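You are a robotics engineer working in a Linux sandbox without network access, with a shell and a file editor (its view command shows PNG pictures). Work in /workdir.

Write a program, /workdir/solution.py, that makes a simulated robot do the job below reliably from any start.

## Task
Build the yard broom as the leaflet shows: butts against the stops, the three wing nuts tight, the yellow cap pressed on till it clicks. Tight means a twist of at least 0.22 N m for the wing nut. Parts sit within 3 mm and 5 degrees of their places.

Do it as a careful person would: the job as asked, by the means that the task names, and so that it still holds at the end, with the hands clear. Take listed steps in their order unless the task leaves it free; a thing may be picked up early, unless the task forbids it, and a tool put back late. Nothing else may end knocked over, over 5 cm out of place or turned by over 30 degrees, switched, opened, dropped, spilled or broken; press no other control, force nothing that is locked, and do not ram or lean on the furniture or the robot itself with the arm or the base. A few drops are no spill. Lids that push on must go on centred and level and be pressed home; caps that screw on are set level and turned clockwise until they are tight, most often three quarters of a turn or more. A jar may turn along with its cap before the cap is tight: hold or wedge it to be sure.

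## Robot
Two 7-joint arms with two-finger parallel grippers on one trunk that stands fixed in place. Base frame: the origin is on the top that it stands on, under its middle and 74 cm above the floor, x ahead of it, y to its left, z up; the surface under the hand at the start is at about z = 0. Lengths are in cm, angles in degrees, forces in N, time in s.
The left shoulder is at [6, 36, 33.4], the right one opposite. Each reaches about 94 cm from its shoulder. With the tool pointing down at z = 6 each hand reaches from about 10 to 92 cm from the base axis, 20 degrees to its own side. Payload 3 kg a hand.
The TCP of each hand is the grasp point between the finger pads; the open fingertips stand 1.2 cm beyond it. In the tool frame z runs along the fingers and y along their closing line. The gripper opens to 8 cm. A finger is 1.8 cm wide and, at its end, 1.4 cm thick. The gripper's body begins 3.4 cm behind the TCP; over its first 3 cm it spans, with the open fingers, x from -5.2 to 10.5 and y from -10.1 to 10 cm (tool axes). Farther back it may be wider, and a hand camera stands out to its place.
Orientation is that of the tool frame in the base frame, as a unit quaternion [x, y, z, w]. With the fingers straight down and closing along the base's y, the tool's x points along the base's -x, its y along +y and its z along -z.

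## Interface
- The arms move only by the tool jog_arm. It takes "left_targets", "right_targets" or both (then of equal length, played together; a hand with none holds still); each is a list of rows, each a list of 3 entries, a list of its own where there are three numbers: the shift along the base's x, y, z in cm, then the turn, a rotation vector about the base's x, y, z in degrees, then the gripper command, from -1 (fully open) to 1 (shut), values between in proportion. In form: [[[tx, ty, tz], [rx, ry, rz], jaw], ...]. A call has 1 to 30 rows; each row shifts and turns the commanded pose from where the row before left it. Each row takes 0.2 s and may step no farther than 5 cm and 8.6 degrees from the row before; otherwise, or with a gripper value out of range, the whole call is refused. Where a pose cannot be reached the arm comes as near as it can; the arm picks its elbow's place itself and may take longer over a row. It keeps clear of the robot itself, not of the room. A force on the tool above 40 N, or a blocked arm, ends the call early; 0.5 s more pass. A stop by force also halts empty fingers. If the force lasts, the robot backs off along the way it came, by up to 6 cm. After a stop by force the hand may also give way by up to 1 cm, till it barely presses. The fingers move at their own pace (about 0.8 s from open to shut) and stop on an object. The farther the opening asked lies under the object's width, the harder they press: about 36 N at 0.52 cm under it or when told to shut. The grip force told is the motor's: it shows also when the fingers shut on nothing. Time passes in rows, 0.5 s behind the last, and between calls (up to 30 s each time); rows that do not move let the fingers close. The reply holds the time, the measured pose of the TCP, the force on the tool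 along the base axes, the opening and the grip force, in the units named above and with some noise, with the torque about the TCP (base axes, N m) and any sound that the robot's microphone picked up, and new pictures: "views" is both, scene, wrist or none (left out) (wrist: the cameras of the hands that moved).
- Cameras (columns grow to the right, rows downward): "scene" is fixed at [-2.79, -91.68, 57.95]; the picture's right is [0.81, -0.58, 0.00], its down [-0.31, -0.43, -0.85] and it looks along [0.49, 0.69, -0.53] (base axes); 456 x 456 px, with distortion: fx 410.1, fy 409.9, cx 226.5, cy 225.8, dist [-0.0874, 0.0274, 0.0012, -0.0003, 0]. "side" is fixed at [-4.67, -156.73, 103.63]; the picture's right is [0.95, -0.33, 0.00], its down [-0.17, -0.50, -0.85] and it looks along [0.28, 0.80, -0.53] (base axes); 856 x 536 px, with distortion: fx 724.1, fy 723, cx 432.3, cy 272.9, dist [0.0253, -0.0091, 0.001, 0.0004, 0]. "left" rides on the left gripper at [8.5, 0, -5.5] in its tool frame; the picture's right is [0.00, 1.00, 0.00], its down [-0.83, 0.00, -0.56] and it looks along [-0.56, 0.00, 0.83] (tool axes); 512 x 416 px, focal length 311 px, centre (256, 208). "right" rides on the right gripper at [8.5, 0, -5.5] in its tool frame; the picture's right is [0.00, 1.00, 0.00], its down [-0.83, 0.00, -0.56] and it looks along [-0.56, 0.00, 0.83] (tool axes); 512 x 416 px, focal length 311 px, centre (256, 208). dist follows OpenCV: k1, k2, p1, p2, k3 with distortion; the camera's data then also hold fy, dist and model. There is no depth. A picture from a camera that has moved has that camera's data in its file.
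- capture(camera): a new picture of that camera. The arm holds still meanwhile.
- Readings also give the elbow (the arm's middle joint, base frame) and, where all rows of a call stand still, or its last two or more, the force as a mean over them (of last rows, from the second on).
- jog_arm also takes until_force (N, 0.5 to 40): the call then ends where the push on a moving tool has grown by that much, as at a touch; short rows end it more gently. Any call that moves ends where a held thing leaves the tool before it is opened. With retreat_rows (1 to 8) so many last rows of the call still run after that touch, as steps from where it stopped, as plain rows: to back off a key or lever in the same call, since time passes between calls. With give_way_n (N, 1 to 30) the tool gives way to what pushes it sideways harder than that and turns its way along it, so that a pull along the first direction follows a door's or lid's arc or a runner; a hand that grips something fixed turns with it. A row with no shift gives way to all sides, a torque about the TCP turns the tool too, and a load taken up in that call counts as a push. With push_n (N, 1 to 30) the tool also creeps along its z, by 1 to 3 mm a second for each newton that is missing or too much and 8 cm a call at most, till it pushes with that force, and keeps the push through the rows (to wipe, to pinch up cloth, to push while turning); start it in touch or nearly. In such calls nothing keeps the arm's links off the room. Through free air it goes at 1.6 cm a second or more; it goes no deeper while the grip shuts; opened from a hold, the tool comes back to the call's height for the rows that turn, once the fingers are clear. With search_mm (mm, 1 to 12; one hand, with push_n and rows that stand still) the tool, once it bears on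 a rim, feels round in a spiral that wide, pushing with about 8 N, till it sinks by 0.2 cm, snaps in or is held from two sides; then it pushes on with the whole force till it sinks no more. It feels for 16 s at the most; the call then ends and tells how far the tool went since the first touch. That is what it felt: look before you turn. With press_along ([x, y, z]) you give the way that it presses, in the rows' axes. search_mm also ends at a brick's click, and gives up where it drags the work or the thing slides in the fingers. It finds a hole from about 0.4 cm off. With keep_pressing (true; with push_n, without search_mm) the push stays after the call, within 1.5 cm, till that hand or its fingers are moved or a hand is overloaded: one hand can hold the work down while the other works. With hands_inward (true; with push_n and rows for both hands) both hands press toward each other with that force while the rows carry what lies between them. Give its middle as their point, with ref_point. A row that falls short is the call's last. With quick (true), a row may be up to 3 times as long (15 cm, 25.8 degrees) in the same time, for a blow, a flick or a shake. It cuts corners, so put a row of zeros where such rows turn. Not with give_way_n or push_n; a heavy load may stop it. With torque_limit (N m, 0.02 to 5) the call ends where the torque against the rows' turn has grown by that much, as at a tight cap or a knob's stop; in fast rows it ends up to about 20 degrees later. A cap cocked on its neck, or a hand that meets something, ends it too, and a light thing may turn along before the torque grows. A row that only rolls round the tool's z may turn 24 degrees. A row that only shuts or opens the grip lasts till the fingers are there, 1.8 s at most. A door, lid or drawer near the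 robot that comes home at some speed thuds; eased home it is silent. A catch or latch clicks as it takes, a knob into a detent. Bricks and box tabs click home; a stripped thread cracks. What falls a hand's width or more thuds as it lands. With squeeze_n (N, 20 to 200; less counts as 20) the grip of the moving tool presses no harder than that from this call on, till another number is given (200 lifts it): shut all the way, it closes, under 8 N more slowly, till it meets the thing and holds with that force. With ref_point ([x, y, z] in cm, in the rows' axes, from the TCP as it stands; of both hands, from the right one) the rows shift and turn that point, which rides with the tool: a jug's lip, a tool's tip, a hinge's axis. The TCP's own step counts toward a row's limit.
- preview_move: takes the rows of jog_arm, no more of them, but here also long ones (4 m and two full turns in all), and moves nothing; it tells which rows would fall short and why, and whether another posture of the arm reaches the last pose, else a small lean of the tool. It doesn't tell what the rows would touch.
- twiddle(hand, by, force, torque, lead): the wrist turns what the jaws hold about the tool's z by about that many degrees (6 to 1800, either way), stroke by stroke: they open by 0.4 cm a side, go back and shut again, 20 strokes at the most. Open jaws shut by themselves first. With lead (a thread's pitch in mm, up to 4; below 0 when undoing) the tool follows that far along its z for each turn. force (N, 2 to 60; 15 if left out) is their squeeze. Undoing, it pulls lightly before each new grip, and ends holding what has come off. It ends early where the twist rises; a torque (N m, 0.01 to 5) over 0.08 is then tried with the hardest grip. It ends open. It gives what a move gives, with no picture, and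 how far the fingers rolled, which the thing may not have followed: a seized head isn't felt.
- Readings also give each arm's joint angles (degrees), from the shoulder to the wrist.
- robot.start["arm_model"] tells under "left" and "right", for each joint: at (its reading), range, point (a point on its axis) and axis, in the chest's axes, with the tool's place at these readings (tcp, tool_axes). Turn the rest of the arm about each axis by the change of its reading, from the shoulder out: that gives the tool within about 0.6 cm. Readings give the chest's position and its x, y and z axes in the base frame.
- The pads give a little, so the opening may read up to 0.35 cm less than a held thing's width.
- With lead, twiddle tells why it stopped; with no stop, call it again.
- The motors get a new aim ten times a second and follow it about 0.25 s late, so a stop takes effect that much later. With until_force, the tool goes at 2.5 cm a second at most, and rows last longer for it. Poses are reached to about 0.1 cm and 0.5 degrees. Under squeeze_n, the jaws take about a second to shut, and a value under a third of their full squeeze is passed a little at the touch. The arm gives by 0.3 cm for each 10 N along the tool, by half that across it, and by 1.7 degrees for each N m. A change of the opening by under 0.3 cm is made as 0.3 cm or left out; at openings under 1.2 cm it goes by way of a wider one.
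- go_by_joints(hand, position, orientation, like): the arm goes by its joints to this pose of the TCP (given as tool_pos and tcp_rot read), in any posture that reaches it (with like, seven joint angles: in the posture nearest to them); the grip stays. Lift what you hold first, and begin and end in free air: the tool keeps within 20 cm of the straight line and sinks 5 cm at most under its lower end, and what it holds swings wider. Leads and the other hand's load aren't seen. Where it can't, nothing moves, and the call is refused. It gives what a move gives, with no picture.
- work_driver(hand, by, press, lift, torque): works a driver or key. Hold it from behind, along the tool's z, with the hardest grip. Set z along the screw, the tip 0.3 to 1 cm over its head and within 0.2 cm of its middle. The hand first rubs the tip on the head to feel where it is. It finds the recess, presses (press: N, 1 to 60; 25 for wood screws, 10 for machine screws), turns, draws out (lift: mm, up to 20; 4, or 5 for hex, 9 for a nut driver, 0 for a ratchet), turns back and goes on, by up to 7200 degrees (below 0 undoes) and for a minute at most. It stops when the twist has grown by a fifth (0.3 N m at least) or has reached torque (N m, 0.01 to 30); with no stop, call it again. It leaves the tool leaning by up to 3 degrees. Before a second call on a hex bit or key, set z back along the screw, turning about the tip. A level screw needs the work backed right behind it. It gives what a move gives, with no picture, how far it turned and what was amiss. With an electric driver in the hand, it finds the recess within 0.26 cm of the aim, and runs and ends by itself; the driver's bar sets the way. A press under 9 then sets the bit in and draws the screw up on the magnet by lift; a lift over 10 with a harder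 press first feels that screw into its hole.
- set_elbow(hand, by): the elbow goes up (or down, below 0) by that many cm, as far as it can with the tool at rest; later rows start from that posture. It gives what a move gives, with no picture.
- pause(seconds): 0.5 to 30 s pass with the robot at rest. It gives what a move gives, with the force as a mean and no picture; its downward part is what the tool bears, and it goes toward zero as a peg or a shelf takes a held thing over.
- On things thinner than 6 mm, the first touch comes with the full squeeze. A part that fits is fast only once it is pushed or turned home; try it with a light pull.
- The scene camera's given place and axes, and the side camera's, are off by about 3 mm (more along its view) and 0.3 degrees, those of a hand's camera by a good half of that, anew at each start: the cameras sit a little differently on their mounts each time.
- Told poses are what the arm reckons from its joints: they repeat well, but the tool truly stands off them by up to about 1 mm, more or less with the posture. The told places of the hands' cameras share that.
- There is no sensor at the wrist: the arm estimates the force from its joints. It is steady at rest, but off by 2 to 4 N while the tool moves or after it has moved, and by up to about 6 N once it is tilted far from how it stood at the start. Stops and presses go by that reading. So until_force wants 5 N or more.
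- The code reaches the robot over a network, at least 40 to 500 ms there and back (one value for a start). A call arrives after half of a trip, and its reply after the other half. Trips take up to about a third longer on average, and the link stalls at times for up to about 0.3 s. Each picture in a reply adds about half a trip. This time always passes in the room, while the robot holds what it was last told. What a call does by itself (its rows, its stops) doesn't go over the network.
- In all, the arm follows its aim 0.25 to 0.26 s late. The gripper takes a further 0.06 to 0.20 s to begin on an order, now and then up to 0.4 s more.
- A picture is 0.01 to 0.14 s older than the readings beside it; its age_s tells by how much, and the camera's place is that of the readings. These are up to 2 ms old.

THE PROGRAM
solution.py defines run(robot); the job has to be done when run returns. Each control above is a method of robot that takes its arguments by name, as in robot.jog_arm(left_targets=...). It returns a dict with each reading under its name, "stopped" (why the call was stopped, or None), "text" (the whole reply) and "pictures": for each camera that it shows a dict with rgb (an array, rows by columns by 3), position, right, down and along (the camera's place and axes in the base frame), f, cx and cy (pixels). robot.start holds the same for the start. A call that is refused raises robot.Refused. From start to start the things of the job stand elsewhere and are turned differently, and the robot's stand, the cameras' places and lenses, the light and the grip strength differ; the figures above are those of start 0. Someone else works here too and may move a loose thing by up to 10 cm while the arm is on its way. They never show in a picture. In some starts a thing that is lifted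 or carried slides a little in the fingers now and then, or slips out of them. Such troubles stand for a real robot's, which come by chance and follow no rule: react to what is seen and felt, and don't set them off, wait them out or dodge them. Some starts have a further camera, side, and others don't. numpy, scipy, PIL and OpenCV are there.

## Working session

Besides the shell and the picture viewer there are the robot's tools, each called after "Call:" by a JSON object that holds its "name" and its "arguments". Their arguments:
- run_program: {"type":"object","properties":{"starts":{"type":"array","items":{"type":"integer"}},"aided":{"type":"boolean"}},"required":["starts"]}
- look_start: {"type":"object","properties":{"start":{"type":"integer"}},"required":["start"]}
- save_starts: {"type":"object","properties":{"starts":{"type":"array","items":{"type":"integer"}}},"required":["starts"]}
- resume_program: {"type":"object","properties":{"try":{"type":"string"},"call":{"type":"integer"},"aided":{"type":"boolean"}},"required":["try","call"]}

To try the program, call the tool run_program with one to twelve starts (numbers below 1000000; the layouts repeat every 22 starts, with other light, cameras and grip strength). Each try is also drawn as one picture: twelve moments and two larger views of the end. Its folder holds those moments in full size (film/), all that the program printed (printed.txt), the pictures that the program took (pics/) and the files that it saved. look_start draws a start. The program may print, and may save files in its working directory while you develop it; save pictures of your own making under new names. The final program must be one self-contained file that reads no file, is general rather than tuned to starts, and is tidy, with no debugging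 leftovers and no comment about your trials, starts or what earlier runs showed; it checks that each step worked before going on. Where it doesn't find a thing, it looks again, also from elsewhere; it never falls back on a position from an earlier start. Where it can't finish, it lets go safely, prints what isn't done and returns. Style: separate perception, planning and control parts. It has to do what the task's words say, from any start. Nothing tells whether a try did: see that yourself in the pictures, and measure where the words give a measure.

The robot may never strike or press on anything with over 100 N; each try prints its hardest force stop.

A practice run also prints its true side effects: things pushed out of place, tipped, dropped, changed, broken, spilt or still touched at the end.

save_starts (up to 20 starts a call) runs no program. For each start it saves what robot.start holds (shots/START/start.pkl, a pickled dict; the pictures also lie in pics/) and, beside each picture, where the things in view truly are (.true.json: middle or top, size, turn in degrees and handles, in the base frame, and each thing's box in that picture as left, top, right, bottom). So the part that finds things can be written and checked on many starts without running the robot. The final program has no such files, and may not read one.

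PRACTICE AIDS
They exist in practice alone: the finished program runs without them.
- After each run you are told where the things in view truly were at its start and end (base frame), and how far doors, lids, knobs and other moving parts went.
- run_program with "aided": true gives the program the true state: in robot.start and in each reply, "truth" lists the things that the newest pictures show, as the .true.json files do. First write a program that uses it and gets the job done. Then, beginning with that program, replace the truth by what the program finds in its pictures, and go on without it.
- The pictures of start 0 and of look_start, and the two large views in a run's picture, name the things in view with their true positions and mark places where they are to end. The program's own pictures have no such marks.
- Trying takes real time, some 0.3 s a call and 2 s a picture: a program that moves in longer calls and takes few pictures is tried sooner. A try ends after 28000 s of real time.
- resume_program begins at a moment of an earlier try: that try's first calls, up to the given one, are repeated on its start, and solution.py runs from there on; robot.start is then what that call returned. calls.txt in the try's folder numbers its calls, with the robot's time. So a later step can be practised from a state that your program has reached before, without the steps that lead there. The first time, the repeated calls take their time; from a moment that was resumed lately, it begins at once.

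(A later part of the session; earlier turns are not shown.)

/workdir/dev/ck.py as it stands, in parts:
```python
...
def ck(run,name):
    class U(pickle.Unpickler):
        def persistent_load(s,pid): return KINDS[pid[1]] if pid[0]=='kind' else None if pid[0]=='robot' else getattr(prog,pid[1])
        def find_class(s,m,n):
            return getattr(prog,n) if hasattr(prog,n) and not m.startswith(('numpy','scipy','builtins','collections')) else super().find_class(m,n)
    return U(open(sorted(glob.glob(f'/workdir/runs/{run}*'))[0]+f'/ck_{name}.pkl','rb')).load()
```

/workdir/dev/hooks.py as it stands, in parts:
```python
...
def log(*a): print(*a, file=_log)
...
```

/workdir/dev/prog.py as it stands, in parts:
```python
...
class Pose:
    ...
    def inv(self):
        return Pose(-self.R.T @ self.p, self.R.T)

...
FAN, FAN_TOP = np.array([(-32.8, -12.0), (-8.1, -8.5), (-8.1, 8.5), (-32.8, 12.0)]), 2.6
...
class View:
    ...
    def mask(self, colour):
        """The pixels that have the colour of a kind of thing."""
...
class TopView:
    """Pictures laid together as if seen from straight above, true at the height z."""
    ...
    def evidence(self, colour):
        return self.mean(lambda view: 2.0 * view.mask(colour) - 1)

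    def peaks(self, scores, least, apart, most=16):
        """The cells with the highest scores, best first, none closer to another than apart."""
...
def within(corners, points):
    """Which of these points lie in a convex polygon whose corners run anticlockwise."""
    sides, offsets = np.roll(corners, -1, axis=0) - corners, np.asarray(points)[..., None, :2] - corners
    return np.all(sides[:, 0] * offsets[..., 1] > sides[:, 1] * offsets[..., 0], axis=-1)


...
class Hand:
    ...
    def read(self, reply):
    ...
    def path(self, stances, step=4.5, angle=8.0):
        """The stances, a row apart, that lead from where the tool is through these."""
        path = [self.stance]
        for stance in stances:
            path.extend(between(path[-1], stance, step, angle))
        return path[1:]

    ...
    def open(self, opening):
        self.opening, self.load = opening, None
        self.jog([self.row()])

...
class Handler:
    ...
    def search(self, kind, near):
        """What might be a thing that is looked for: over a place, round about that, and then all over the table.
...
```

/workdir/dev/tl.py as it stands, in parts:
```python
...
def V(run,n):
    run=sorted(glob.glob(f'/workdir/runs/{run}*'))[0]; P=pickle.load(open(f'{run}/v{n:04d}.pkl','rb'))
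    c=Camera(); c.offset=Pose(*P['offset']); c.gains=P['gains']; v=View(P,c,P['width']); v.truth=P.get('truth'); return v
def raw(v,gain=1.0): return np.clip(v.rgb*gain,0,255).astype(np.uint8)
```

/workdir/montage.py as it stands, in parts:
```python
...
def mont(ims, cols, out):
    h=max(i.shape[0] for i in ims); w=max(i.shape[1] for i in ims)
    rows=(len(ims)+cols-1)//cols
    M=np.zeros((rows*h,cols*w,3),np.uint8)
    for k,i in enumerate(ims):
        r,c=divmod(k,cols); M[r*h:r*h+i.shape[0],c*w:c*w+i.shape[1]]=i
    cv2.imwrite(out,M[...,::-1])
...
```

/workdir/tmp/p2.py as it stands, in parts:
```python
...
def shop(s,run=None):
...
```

View /workdir/tmp/m.png

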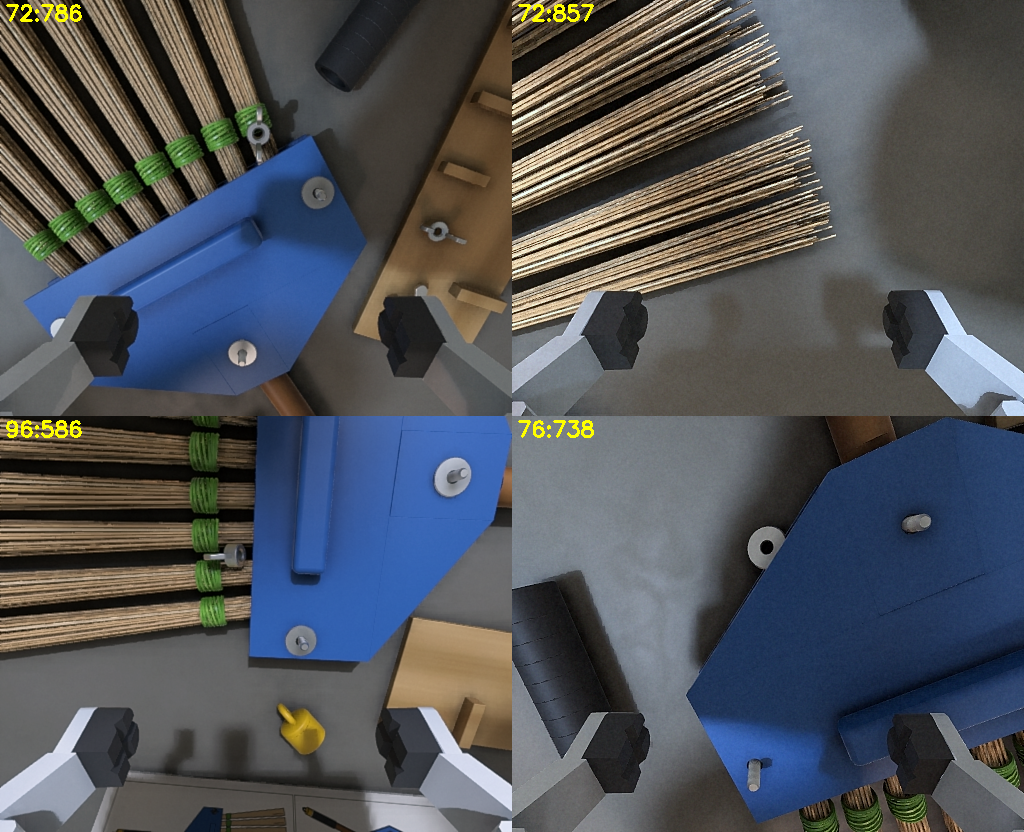

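```bash
cd /workdir && grep -n "def find_strays" -B1 -A22 src/p30*.py; grep -n "def find_blots" -A14 src/p30*.py; grep -n "def find_specks" -A22 src/p30*.py; grep -n "^FAN" -A2 src/p*.py; sed -n 85,110p src/p20*.py; cat dev/ck.py; ls tmp/*87*
```

```text
298-
299:def find_strays(views, head):
300-    """Spots where something grey lies on the bundles of a head at this pose."""
301-    top = TopView(views, FAN_TOP, 0.1)
302-    scores = cv2.blur(np.float32(top.evidence("grey") > 0), (17, 17))
303-    blobs = [(np.linalg.norm(top.points - top.points[cell], axis=-1) < 1.2) * np.maximum(scores - 0.8 * scores[cell], 0)
304-             for cell in top.peaks(scores * within(FAN, head.inv()(top.points)), 0.55, 3.0, 3)]
305-    return [np.average(top.points.reshape(-1, 3), axis=0, weights=blob.ravel()) for blob in blobs]
306-
307-
308-def likeness(shape, fit, core, views):
309-    """A fit of a metal part, its share weighed by how well the edges' directions agree and its core is grey."""
310-    agreement = np.mean([edge_scores(shape, fit.pose, view, [(0, 0, 0)], 1.5)[0] for view in views])
311-    return fit._replace(share=(fit.share + agreement) / 2 * share_of("plain", fit.pose(core), views))
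312-
313-
314-def likeliest(fits, axis):
315-    """The best of some fits of a small part. One that dips needs a lead, one with its axis as it was known gets one."""
316-    return max(fits, key=lambda fit: fit.share - 0.06 * (fit.pose.R[2, 2] < -0.25) + 0.1 * (fit.pose.R[:, 2] @ axis > 0.95))
317-
318-
319-def fit_nut(spot, floor, views, axis=0 * EZ):
320-    """The best fit of a nut that stands or lies near this spot, on a floor of this height."""
321-    spot, yaws, aslant = (*spot[:2], floor), range(0, 360, 15), (0.2, 0.05, 0.2, 2, 6, 8)
292:def find_blots(views, cover):
293-    """Spots where something that is not blue lies on the cover, which is at this pose."""
294-    top = TopView(views, cover.p[2] + COVER_THICK + 0.3, 0.2)
295-    scores = cv2.blur(np.float32((top.evidence("blue") < 0) & within(OUTLINE * 0.98, cover.inv()(top.points))), (7, 7))
296-    return [top.points[cell] for cell in top.peaks(scores, 0.45, 2.0, 6)]
297-
298-
299-def find_strays(views, head):
300-    """Spots where something grey lies on the bundles of a head at this pose."""
301-    top = TopView(views, FAN_TOP, 0.1)
302-    scores = cv2.blur(np.float32(top.evidence("grey") > 0), (17, 17))
303-    blobs = [(np.linalg.norm(top.points - top.points[cell], axis=-1) < 1.2) * np.maximum(scores - 0.8 * scores[cell], 0)
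304-             for cell in top.peaks(scores * within(FAN, head.inv()(top.points)), 0.55, 3.0, 3)]
305-    return [np.average(top.points.reshape(-1, 3), axis=0, weights=blob.ravel()) for blob in blobs]
306-
282:def find_specks(views, vacant):
283-    """Spots where small metal parts may lie, the likeliest first; vacant tells which points count."""
284-    top = TopView(views, 1.0, 0.3)
285-    scores = top.mean(specks)
286-    likely = scores > 0.012
287-    scores[likely] *= vacant(top.points[likely])
288-    scores *= scores >= cv2.dilate(scores, np.ones((7, 7)))
289-    return [top.points[cell] for cell in top.peaks(scores, 0.012, 2.5, 8)]
290-
291-
292-def find_blots(views, cover):
293-    """Spots where something that is not blue lies on the cover, which is at this pose."""
294-    top = TopView(views, cover.p[2] + COVER_THICK + 0.3, 0.2)
295-    scores = cv2.blur(np.float32((top.evidence("blue") < 0) & within(OUTLINE * 0.98, cover.inv()(top.points))), (7, 7))
296-    return [top.points[cell] for cell in top.peaks(scores, 0.45, 2.0, 6)]
297-
298-
299-def find_strays(views, head):
300-    """Spots where something grey lies on the bundles of a head at this pose."""
301-    top = TopView(views, FAN_TOP, 0.1)
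302-    scores = cv2.blur(np.float32(top.evidence("grey") > 0), (17, 17))
303-    blobs = [(np.linalg.norm(top.points - top.points[cell], axis=-1) < 1.2) * np.maximum(scores - 0.8 * scores[cell], 0)
304-             for cell in top.peaks(scores * within(FAN, head.inv()(top.points)), 0.55, 3.0, 3)]
src/p10_shapes.py:14:FAN_CENTRE, FAN_STEP, STOP_RADIUS, STOP_THICK, STOP_TOP = 52.9, 2.37, 53.28, 0.53, 2.19
src/p10_shapes.py-15-COVER_THICK, KNOB_X, KNOB_WIDTH, KNOB_TOP = 0.6, -3.915, 2.0, 2.2
src/p10_shapes.py-16-# The patch that the bundles cover beside the head, and its height.
src/p10_shapes.py:17:FAN, FAN_TOP = np.array([(-32.8, -12.0), (-8.1, -8.5), (-8.1, 8.5), (-32.8, 12.0)]), 2.6
src/p10_shapes.py-18-# Clamp bar: origin on its top face, y along it. The tray's origin is its middle, x toward the bar.
src/p10_shapes.py-19-BAR_HALF, BAR_THICK, BAR_ON_TRAY = (1.3, 11.8), 0.3, (2.94, 0.0, 2.3)
--
src/p40_plan.py:471:FAN_ROOM = Kind("fan", [Solid((x - 7, -half, 0), (x, half, 3)) for x, half in zip(range(-7, -35, -7), (11, 12, 13, 14.3))])
src/p40_plan.py-472-TIPS_ROOM = Kind("tips", [Solid((-37, -15.3, 0), (-31, 15.3, 3))])
src/p40_plan.py-473-LANE_ROOM = Kind("lane", [Solid((7, -2.7, 0), (15, 2.7, 3)), Solid((15, -1.3, 0), (35, 1.3, 3))])
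                "yellow": lambda: (red + green) / 2 - blue,
            }[name](), np.float32)
        return self._cues[name]

    def mask(self, colour):
        """The pixels that have the colour of a kind of thing."""
        if "mask " + colour not in self._cues:
            red, green, blue = np.moveaxis(np.log(cv2.GaussianBlur(self.rgb, (0, 0), 0.8) + 6), -1, 0)
            self._cues["mask " + colour] = (self.clear & {
                "blue": lambda: blue - red > 0.5,
                "green": lambda: (green - red > 0.15) & (green - blue > 0.3),
                "yellow": lambda: (green - blue > 0.72) & (red - green < 0.33) & (red - green > -0.1),
                "warm": lambda: (red - blue > 0.17) & (red - green > 0.02),
                "brown": lambda: (red - blue > 0.42) & (red - green > 0.23),
                "plain": lambda: red - blue < 0.17,
                "grey": lambda: (np.abs(red - blue + 0.14) < 0.28) & (green > np.median(green) - 0.6),
                "pale": lambda: (np.abs(red - blue) < 0.17) & (green > np.median(green) + 0.2),
                "dusky": lambda: (np.abs(red - blue + 0.15) < 0.4) & (green < np.percentile(green, 70) - 0.45),
                "black": lambda: (np.abs(red - blue) < 0.5) & (green < np.percentile(green, 70) - 0.75),
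            }[colour]()).astype(np.uint8)
        return self._cues["mask " + colour]


def gather(edges):
    """One array each for the points, the tangents and the cues of a list of edges."""
    return (np.vstack([e.points for e in edges]), np.vstack([e.tangents for e in edges]),
"""Load a checkpoint offline."""
import sys; sys.path.insert(0,'/workdir/dev')
from tl import *
import prog
prog.log=lambda *a:None; prog.fp=f
KINDS={k.name:k for k in vars(prog).values() if isinstance(k,Kind)}
KINDS['spare']=Kind('spare',NUT.solids)
def ck(run,name):
    class U(pickle.Unpickler):
        def persistent_load(s,pid): return KINDS[pid[1]] if pid[0]=='kind' else None if pid[0]=='robot' else getattr(prog,pid[1])
        def find_class(s,m,n):
            return getattr(prog,n) if hasattr(prog,n) and not m.startswith(('numpy','scipy','builtins','collections')) else super().find_class(m,n)
    return U(open(sorted(glob.glob(f'/workdir/runs/{run}*'))[0]+f'/ck_{name}.pkl','rb')).load()
tmp/t87.py
tmp/t87b.py
tmp/t87c.py
tmp/t87d.py
```

```bash
cd /workdir && cat > tmp/stray.py <<'E'
import sys,re,os; sys.path.insert(0,'/workdir/dev')
from ck import *
cases=[('72',[786,790,794,798,857],'p17'),('96',[586,589,592,617],'p17'),('78',None,'p17'),('79',None,'p17'),('88',None,'p17'),('75',[505],'p15'),('68',[559],'p14'),('92',[448],'p14'),('77',None,'p17')]
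ims=[]
for s,ns,c in cases:
    run='047_start'+s
    cks=[l.split()[0] for l in open(f'runs/{run}/ck.txt')]
    site=ck(run,c if c in cks else cks[-1]).shop.site
    L_=open(f'runs/{run}/log.txt').read().split('\n')
    if ns is None:
        i=[k for k,l in enumerate(L_) if l.startswith('DROP wing')][0]
        ns=[int(re.search(r'#(\d+)',l).group(1)) for l in L_[i:i+60] if "'views'" in l][:2]
    for n in ns:
        v=V(run,n); top=TopView([v],FAN_TOP,0.1); g=np.float32(top.evidence('grey')>0)
        loc=site.inv()(top.points)
        out=[]
        for k in (17,11):
            sc=cv2.blur(g,(k,k))
            F=np.array([(-30,-12.4),(-7.9,-9.6),(-7.9,9.6),(-30,12.4)])
            out.append([(round(float(sc[c]),2),*np.round(loc[c][:2],1).tolist()) for c in top.peaks(sc*within(F,loc),0.3,3.0,3)])
        print(s,n,*out,sep=' | ')
        if (s,n) in (('72',786),('96',586),('68',559),('92',448),('75',505),('72',794)):
            im=raw(v).copy(); im[v.mask('grey')>0]=im[v.mask('grey')>0]//2+(127,0,127); ims.append(im)
mont(ims,3)
E
python3 tmp/stray.py
```

```text
72 | 786 | [(0.93, -8.7, -9.7), (0.73, -9.2, 9.2), (0.64, -11.7, -9.7)] | [(1.0, -8.4, -9.6), (0.99, -11.5, -10.0), (0.79, -9.1, 9.1)]
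72 | 790 | [(0.71, -9.2, 9.0)] | [(0.78, -9.1, 9.0)]
72 | 794 | [(0.78, -9.5, 8.9)] | [(0.84, -9.3, 8.8)]
72 | 798 | [(0.73, -9.2, 8.9)] | [(0.77, -9.0, 8.8)]
72 | 857 | [] | []
96 | 586 | [(0.53, -8.9, -4.9)] | [(0.88, -8.9, -5.1)]
96 | 589 | [] | []
96 | 592 | [] | []
96 | 617 | [(0.74, -8.5, 9.6), (0.65, -11.5, 10.0), (0.57, -9.1, -5.0)] | [(0.92, -9.1, -5.3), (0.9, -8.2, 9.6), (0.74, -11.4, 10.0)]
78 | 723 | [(0.91, -12.9, 3.0), (0.72, -23.3, 3.0), (0.7, -10.6, 9.9)] | [(0.98, -13.4, 2.5), (0.91, -23.1, 3.2), (0.87, -23.5, 8.9)]
78 | 736 | [(0.83, -12.8, 2.9), (0.53, -15.8, 0.1), (0.53, -17.0, 2.9)] | [(0.93, -13.0, 2.7), (0.74, -15.9, 0.1), (0.74, -17.5, 2.8)]
79 | 548 | [(0.76, -9.1, 1.8), (0.57, -8.4, 9.6), (0.48, -11.5, 10.0)] | [(0.87, -8.6, 1.6), (0.68, -8.1, 9.6), (0.49, -11.5, 10.0)]
79 | 551 | [(0.67, -8.4, 9.7), (0.67, -8.7, 1.8), (0.55, -11.8, 10.1)] | [(0.76, -8.3, 9.6), (0.71, -8.0, 1.7), (0.59, -11.8, 10.1)]
88 | 745 | [(0.6, -8.6, 7.4)] | [(0.93, -8.5, 7.2)]
88 | 749 | [(0.62, -8.6, 7.5)] | [(0.97, -8.5, 7.4)]
75 | 505 | [(0.89, -14.3, 2.5), (0.62, -9.5, -9.8), (0.61, -13.1, -10.3)] | [(0.86, -14.4, 2.0), (0.74, -9.1, -9.7), (0.68, -12.4, -10.2)]
68 | 559 | [] | [(0.43, -29.2, -6.9)]
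92 | 448 | [(0.44, -13.4, -8.0)] | [(0.68, -13.5, -8.2)]
77 | 773 | [] | [(0.37, -8.1, -1.0), (0.36, -8.0, -5.9)]
77 | 777 | [] | []
```

View /workdir/tmp/m.png

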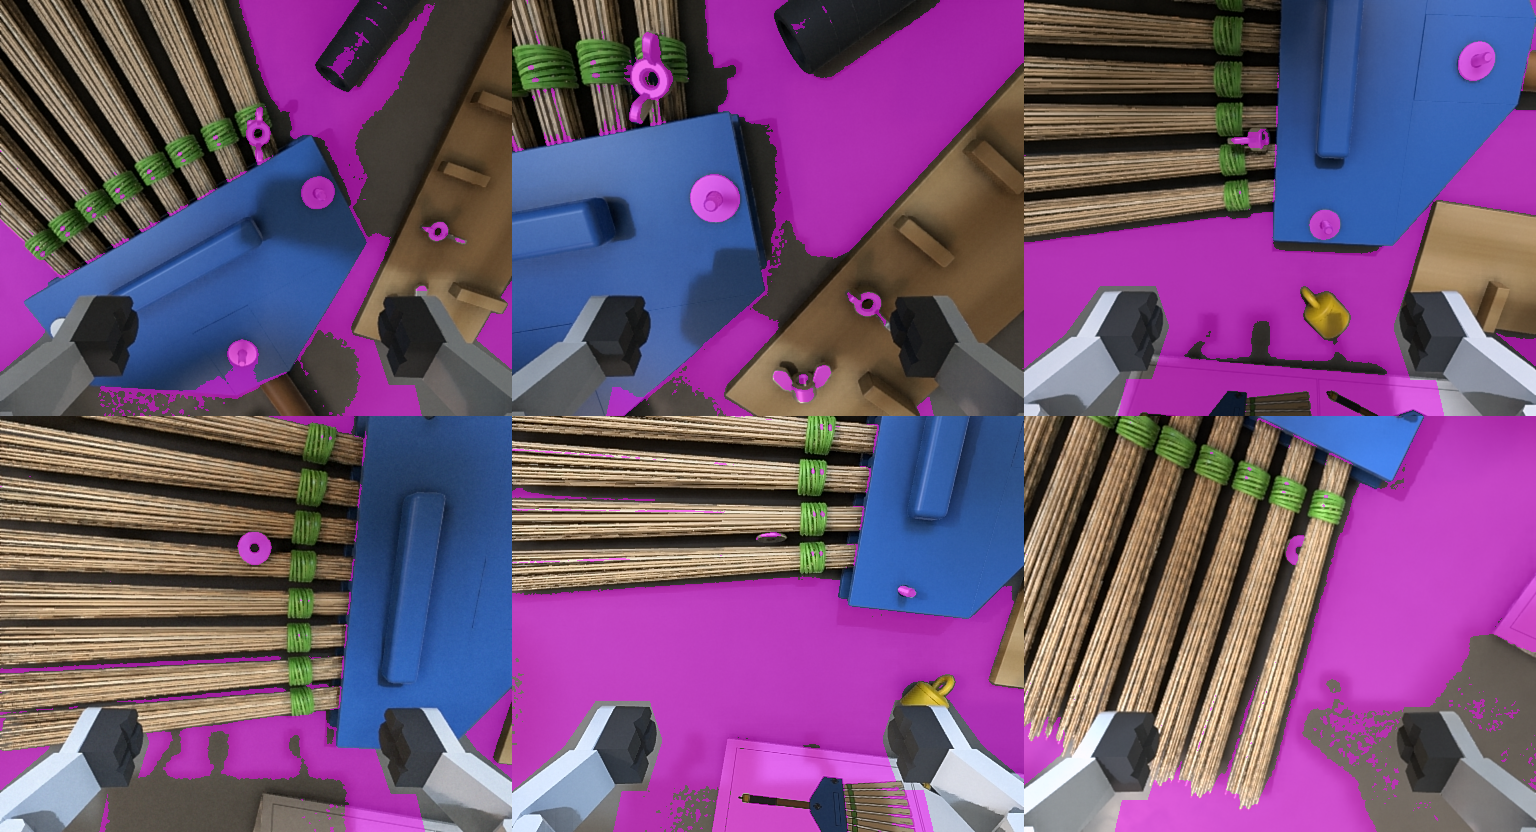

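```bash
cd /workdir && for s in 78 79 77 88 89; do echo == $s; grep -n "^spigot\|^started\|^twisted\|^in hand grip\|^in hand cap\|^to go\|^pushed\|^ASKEW\|^pressed" runs/047_start$s/log.txt | cut -c1-190 | head -$([ $s = 78 -o $s = 79 ] && echo 22 || echo 12); done
```

```text
== 78
1143:ASKEW -0.5236361043446323
1219:in hand grip [ 0.06  0.   -0.25] [-0.   -0.43 -0.06] 0.74 0.92
1240:spigot (56.42,33.80,1.65 y49.9 t0.0,0.0) -> (56.47,33.84,1.08 y49.9 t-1.0,-0.0) 0.62 0.68 in head (1.16,0.03,1.65 y-0.5 t-1.0,-0.0)
1242:in hand grip [ 0.08  0.01 -0.28] [-0.    0.06  0.13] 0.97 1.0
1249:started 0 0.17501411766122033 [32.82  0.04  0.49] [-0.8 -0.2 -3.4]
1251:twisted 0.18082737871257137 [32.82 -0.02  0.61] [ 4.   5.  -2.9]
1259:spigot (56.31,33.61,1.08 y49.9 t-1.0,-0.0) -> (56.20,33.55,1.25 y50.0 t-0.7,0.0) 0.85 0.75 in head (1.04,0.03,1.65 y-0.5 t-0.7,0.0)
1261:in hand grip [ 0.05  0.   -0.26] [-0.   -0.78 -0.21] 0.92 1.0
1268:started 0.13 -0.013042450238543779 [33.01  0.01  0.22] [-0.3  0.7  1.3]
1270:twisted 0.059379890484379416 [32.94  0.07  0.23] [ 5.2  5.9 -0.7]
1278:spigot (56.08,33.39,1.25 y50.0 t-0.7,0.0) -> (55.93,33.50,1.24 y50.3 t-0.7,0.0) 0.79 0.75 in head (1.03,0.03,1.65 y-0.1 t-0.7,0.0)
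1280:in hand grip [ 0.07  0.   -0.28] [-0.   -0.4  -0.04] 0.91 1.0
1289:started -0.13 0.04051418806123763 [32.96  0.01  0.3 ] [ 1.1 -0.5 -1.8]
1291:twisted 0.02015330883416766 [32.98  0.05  0.3 ] [ 4.9  5.4 -2.5]
1299:spigot (55.73,33.25,1.24 y50.3 t-0.7,0.0) -> (55.64,33.32,1.29 y50.5 t-0.6,0.0) 0.75 0.75 in head (1.03,0.03,1.65 y0.1 t-0.6,0.0)
1301:in hand grip [ 0.06  0.   -0.25] [-0.   -0.68 -0.06] 0.94 1.0
1308:started 0.26 0.016864230332110708 [32.98  0.01  0.26] [ 0.  -0.8 -2.3]
1310:twisted 0.07020912281587499 [32.93  0.08  0.34] [ 4.3  6.4 -1.9]
1318:spigot (55.51,33.16,1.29 y50.5 t-0.6,0.0) -> (55.51,33.16,1.25 y50.5 t-0.7,0.0) 0.74 0.75 in head (1.03,0.03,1.65 y0.1 t-0.7,0.0)
1320:in hand grip [ 0.06  0.   -0.24] [-0.   -0.43  0.01] 0.89 1.0
1329:started -0.26 -0.0012367611206514084 [33.   -0.04  0.24] [ 0.2 -0.7 -2. ]
1331:twisted 0.06589469714393204 [32.93 -0.07  0.25] [ 3.2  3.4 -1.9]
== 79
981:ASKEW 0.01831496690459744
1031:in hand grip [ 0.06  0.02 -0.12] [-0.   -0.24 -0.05] 0.82 1.0
1050:spigot (38.94,51.26,1.65 y93.7 t0.0,0.0) -> (38.88,51.00,1.24 y93.9 t-0.7,0.0) 0.98 1.0 in head (0.85,-0.00,1.65 y0.2 t-0.7,0.0)
1052:in hand grip [ 0.09 -0.   -0.22] [0.   0.05 0.13] 0.94 1.0
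1060:started 0 0.04636439788038871 [32.95  0.01  0.47] [-1.  -1.9  2.9]
1062:twisted 0.07994491411844962 [32.92 -0.06  0.5 ] [-2.6  8.6  1.1]
1070:spigot (38.94,50.62,1.24 y93.9 t-0.7,0.0) -> (39.02,50.56,1.24 y93.7 t-0.7,-0.0) 0.87 0.79 in head (0.78,-0.00,1.65 y0.0 t-0.7,-0.0)
1072:in hand grip [ 0.06  0.02 -0.14] [-0.   -0.74  0.01] 0.91 1.0
1082:started 0.13 -0.05511698777279861 [33.06 -0.02  0.44] [-1.9  1.4  2.8]
1084:twisted -0.006829417315870501 [33.01  0.05  0.46] [-2.   5.2  4. ]
1092:spigot (39.15,50.10,1.24 y93.7 t-0.7,-0.0) -> (38.96,50.12,1.21 y94.1 t-0.8,0.0) 0.94 0.93 in head (0.81,-0.00,1.65 y0.4 t-0.8,0.0)
1094:in hand grip [ 0.06  0.02 -0.12] [-0.   -0.79 -0.02] 0.94 1.0
1102:started -0.13 0.013379712819052259 [32.99  0.06  0.42] [-2.1 -0.7  4.9]
1104:twisted 0.03331913743767245 [32.97  0.06  0.42] [-2.   3.5  3.5]
1112:spigot (39.01,49.79,1.21 y94.1 t-0.8,0.0) -> (38.99,49.76,1.18 y94.1 t-0.8,0.0) 0.82 0.89 in head (0.79,-0.00,1.65 y0.4 t-0.8,0.0)
1114:in hand grip [ 0.06  0.02 -0.13] [ 0.   -0.32 -0.08] 0.91 1.0
1122:started 0.26 -0.05502601731826218 [33.06 -0.01  0.42] [-1.3  0.7  8.7]
1124:twisted 0.030308287987146798 [32.97  0.04  0.43] [-0.8  6.5  8.7]
1132:spigot (39.09,49.63,1.18 y94.1 t-0.8,0.0) -> (39.15,49.67,1.38 y94.0 t-0.5,0.0) 0.87 0.96 in head (0.82,-0.00,1.65 y0.3 t-0.5,0.0)
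1134:in hand grip [ 0.06  0.02 -0.13] [-0.   -0.49  0.06] 0.94 1.0
1142:started -0.26 0.05509168008823906 [32.94 -0.06  0.24] [-0.4  0.1  2.8]
1144:twisted 0.07537614593130115 [32.92 -0.02  0.22] [-1.8  6.7  4.2]
== 77
1396:ASKEW -1.0186085338053488
1428:ASKEW -0.5970204964264951
1499:in hand grip [ 0.03  0.01 -0.06] [-0.   -1.25 -0.08] 0.89 1.0
1522:spigot (40.44,-41.76,1.65 y-74.3 t0.0,0.0) -> (40.45,-41.94,1.31 y-74.4 t-0.6,-0.0) 0.65 0.82 in head (1.26,0.03,1.65 y-0.7 t-0.6,-0.0)
1524:in hand grip [ 0.06 -0.   -0.1 ] [ 0.   -0.29 -0.04] 0.97 1.0
1532:started 0 0.05819056000294154 [32.94  0.04  0.34] [-1.6 -1.4  2.1]
1534:twisted 0.0724375538953268 [32.93  0.05  0.37] [ 0.3 -5.6  2.7]
1542:spigot (40.37,-41.60,1.31 y-74.4 t-0.6,-0.0) -> (40.51,-41.54,1.06 y-74.1 t-1.0,0.0) 0.87 0.68 in head (1.25,0.03,1.65 y-0.4 t-1.0,0.0)
1544:in hand grip [ 0.02  0.01 -0.07] [ 0.   -0.59  0.01] 0.97 1.0
1552:started 0.13 0.06761231014631619 [32.93 -0.04  0.62] [-0.8 -2.7  1.9]
1554:twisted 0.09401658356026132 [32.91 -0.08  0.64] [ 0.3 -5.8  2.8]
1562:spigot (40.43,-41.30,1.06 y-74.1 t-1.0,0.0) -> (40.48,-41.29,1.08 y-74.0 t-1.0,0.0) 0.95 0.89 in head (1.26,0.03,1.65 y-0.3 t-1.0,0.0)
== 88
1175:ASKEW -1.0065264780080838
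1214:ASKEW -0.2933628866626634
1278:in hand grip [ 0.03  0.01 -0.06] [-0.   -0.51  0.35] 0.91 1.0
1299:spigot (54.52,-29.20,1.65 y-54.5 t0.0,0.0) -> (54.95,-28.93,1.30 y-53.6 t-0.6,0.0) 0.65 0.68 in head (1.13,0.02,1.65 y0.6 t-0.6,0.0)
1301:in hand grip [ 0.05 -0.   -0.11] [0.   0.01 0.28] 0.94 1.0
1307:started 0 1.2410557638650097 [31.76 -0.04  0.3 ] [-0.6 -1.6  1. ]
1310:pushed -0.5346505625605328 [ 8.6 -9.5 -2.3] None
1316:spigot (54.92,-28.88,1.30 y-53.6 t-0.6,0.0) -> (54.65,-28.90,1.30 y-54.0 t-0.6,0.0) 0.98 1.0 in head (0.99,0.02,1.65 y0.2 t-0.6,0.0)
1317:to go grip [-0.02  0.    0.  ]
1374:in hand cap [-0.13  0.    0.1 ] [-0.    0.57  0.01] 1.0 1.0
1395:spigot (54.59,-29.02,1.30 y-54.1 t-0.6,0.0) -> (54.67,-28.88,1.39 y-53.8 t-0.4,0.0) 0.83 1.0 in head (0.92,0.02,1.65 y0.4 t-0.4,0.0)
1397:in hand cap [-0.15  0.01  0.1 ] [-0.    0.7   0.01] 1.0 1.0
== 89
922:ASKEW -0.39993190308859994
968:in hand grip [ 0.04  0.01 -0.17] [-0.   -0.21  0.  ] 0.82 1.0
984:spigot (38.20,59.42,1.65 y93.2 t0.0,0.0) -> (37.88,59.37,1.04 y93.8 t-1.1,0.0) 0.56 0.89 in head (1.07,0.02,1.65 y0.2 t-1.1,0.0)
986:in hand grip [ 0.05 -0.   -0.22] [ 0.   -0.25  0.01] 0.94 1.0
994:started 0 0.1590211659720424 [32.84  0.04  0.66] [-0.2  0.5 -0.9]
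996:twisted 0.20939912237739122 [32.79  0.06  0.67] [-0.6  6.8  0.5]
1004:spigot (37.99,59.07,1.04 y93.8 t-1.1,0.0) -> (37.89,58.93,1.20 y93.9 t-0.8,0.0) 0.56 0.5 in head (0.94,0.02,1.65 y0.3 t-0.8,0.0)
1006:in hand grip [ 0.04  0.01 -0.18] [ 0.   -1.06 -0.05] 0.89 1.0
1015:started 0.13 -0.020592038882426777 [33.02  0.01  0.44] [-1.1  0.4 -0.6]
1017:twisted 0.5433486135427046 [32.46 -0.04  0.43] [-0.4  1.6 -0.6]
1025:spigot (37.93,58.70,1.20 y93.9 t-0.8,0.0) -> (37.94,58.60,1.32 y93.9 t-0.6,0.0) 0.89 0.75 in head (0.83,0.02,1.65 y0.3 t-0.6,0.0)
1027:in hand grip [ 0.04  0.01 -0.17] [ 0.   -0.58  0.02] 0.89 1.0
```

```bash
cd /workdir && for s in 71 79; do n=$(grep -n "stops so far" runs/047_start$s/log.txt | head -1 | cut -d: -f1); sed -n "$((n-7)),$((n+2))p" runs/047_start$s/log.txt | cut -c1-260; echo; done; sed -n 427,431p runs/047_start76/log.txt | cut -c1-260;  sed -n 563,567p runs/047_start96/log.txt | cut -c1-260
```

```text
  #698 1055.8 L3 [27.59  2.14  9.76] [-170.2   -0.1    0.1] F[-0.6 -0.2 -0.7] Mz0.05 w0.0 e0   
  #699 1057.2 L3 [22.23  2.02  8.89] [166.    0.2   0. ] F[-0.8 -0.4 -0.7] Mz0.0 w0.0 e0   
  #700 1058.5 L3 [18.57  1.98  8.41] [150.2   0.1  -0.2] F[0.5 0.2 0.7] Mz0.0 w0.0 e1   
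  #701 1059.7 L2 [18.74  1.9   4.42] [149.7  -0.1   0.1] F[-0.5  0.  -0.1] Mz-0.05 w0.0 e1   
  #702 1061.4 L5 [18.59  1.97  4.34] [150.3   0.1  -0.1] F[-0.3  0.7  0.4] Mz0.01 w0.0 e1   
  #703 1066.6 L27 [18.59  1.96  1.46] [150.3   0.1  -0.1] F[-1.4 -0.5 -1.2] Mz0.01 w0.0 e1 {'until_force': 8.0} stopped in row 22 (left hand): the force on the tool changed by as much as was asked; the commanded pose now lies on the row's line, as far along as
  #704 1068.0 L8 [18.59  1.97  1.44] [150.3   0.1  -0.2] F[-0.2 -0.5 -0.3] Mz0.06 w0.0 e1 {'until_force': 8.0} stopped in row 3 (left hand): the force on the tool changed by as much as was asked; the commanded pose now lies on the row's line, as far along as t
  #705 1069.3 L21 [18.59  1.96  1.43] [150.3   0.1  -0.1] F[-0.4 -0.1 -0.6] Mz-0.06 w0.0 e1 {'push_n': 6} stopped in row 3 (left hand): the force on the tool passed its limit at 40 N (the readings are from after the stop); the commanded pose is now the measure
  #706 1070.8 L4 [18.56  2.04  8.49] [150.3  -0.    0. ] F[ 0.6 -0.3  0.8] Mz-0.14 w0.0 e0   {'stops so far': '1, the hardest at 40 N'}
  #708 1072.5 L3 [20.83  3.7   8.45] [166.    0.1   0. ] F[-2.4  0.  -0.5] Mz-0.04 w0.0 e0   {'stops so far': '1, the hardest at 40 N'}

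refit shell (29.84,34.20,0.00 y129.2 t0.0,0.0) -> (29.78,34.34,0.00 y129.8 t0.0,0.0) 0.75 0.73
NEXT shell right IN [ 28.18  36.26   2.02 129.84  10.     0.  ] [40.83 20.49  2.02 94.   10.    0.  ] (41.00,18.00,0.00 y94.0 t0.0,0.0)
  #109 222.0 R5 [28.98 35.28  8.93] [129.6  10.1   0.2] F[ 1.7 -1.4  0.6] Mz0.09 w4.96 e-7   
  #110 222.8 R1 [28.98 35.28  8.93] [129.6  10.    0.1] F[ 1.7 -1.4  0.6] Mz0.1 w4.96 e-7 {'views': 'wrist'}  
refit shell (29.78,34.34,0.00 y129.8 t0.0,0.0) -> (29.77,34.31,0.00 y129.9 t0.0,0.0) 0.9 0.99
  #111 224.1 R2 [28.54 35.81  5.03] [130.1  10.    0.1] F[0.2 1.  0. ] Mz0.13 w4.96 e-7   
  #112 226.6 R9 [28.19 36.27  2.  ] [130.1  10.   -0. ] F[ 1.4 -0.3  3.3] Mz0.11 w4.96 e-7 {'until_force': 8.0}  
  #113 227.6 R1 [28.21 36.24  2.01] [130.    9.9  -0.1] F[1.8 0.5 1.5] Mz0.09 w3.66 e-7  stopped in row 1 (right hand): the force on the tool passed its limit at 40 N (the readings are from after the stop); the commanded pose is now the measured one {'stops so
width 3.66 expected 3.34
  #114 228.9 R4 [28.62 35.69  8.91] [130.  10.  -0.] F[ 0.2  0.2 -2.5] Mz0.02 w3.38 e-7   {'stops so far': '1, the hardest at 40 N'}

width 1.99 expected 2.1
  #306 519.0 R1 [ 50.86 -29.43   1.74] [-90.    0.9  -0.1] F[-1.  -0.1  0.3] Mz0.09 w1.99 e-0 {'views': 'wrist'}  
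in hand bundle [-0.01  0.    0.01] [-0.   -0.09  0.05] 0.65 0.5
  #307 520.8 R4 [ 50.83 -29.36   8.76] [-90.    0.9  -0.1] F[ 1.1  0.4 -1.3] Mz-0.22 w1.99 e-0   
TROUBLE the right hand has no clear way
  #376 718.8 L9 [27.06 64.3   1.48] [14.   0.2 -0.3] F[-0.3  0.4  0.2] Mz-0.03 w3.99 e-1 {'until_force': 8.0}  
  #377 720.0 L1 [27.06 64.3   1.48] [14.   0.2 -0.3] F[-0.1  0.4  0.2] Mz-0.01 w2.31 e-1   
width 2.31 expected 2.4
  #378 721.6 L4 [27.07 64.27  8.47] [14.   0.1 -0.2] F[-0.8  3.4 -2.1] Mz-0.08 w2.31 e-0   
TROUBLE the left hand has no clear way
```

```bash
cd /workdir && for r in runs/04[34]_start*; do if grep -q "^tight after" $r/log.txt && grep -q "^started" $r/log.txt; then echo $r $(grep "^spigot\|^started\|^in hand [gc]" $r/log.txt | sed -E 's/^spigot.*-> \([^,]*,[^,]*,([^ ]*) .*/z\1/; s/^started ([^ ]*) (.{5})[^ ]* \[ *[^ ]+ +([^ ]+) +([^] ]+) *\].*/[h\1 d\2 dz\4]/; s/^in hand (.).*/\1/' | uniq | tr '\n' ' ' | cut -c1-330); fi; done
```

```text
runs/044_start66 c g z1.65 g [h0 d1.209 dz0.08] z1.65 c z1.66 c [h0 d1.153 dz-0.03]
runs/044_start81 c g z1.74 g [h0 d1.117 dz-0.06] z1.74 c z1.77 c [h0 d1.033 dz0.]
runs/044_start83 c g z1.73 g [h0 d1.221 dz-0.] z1.71 c z1.75 c [h0 d1.159 dz0.01]
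runs/044_start85 c g z1.68 g [h0 d1.111 dz0.04] z1.67 c z1.73 c [h0 d1.220 dz-0.02]
runs/044_start91 c g z1.74 g [h0 d1.340 dz0.06] z1.72
```

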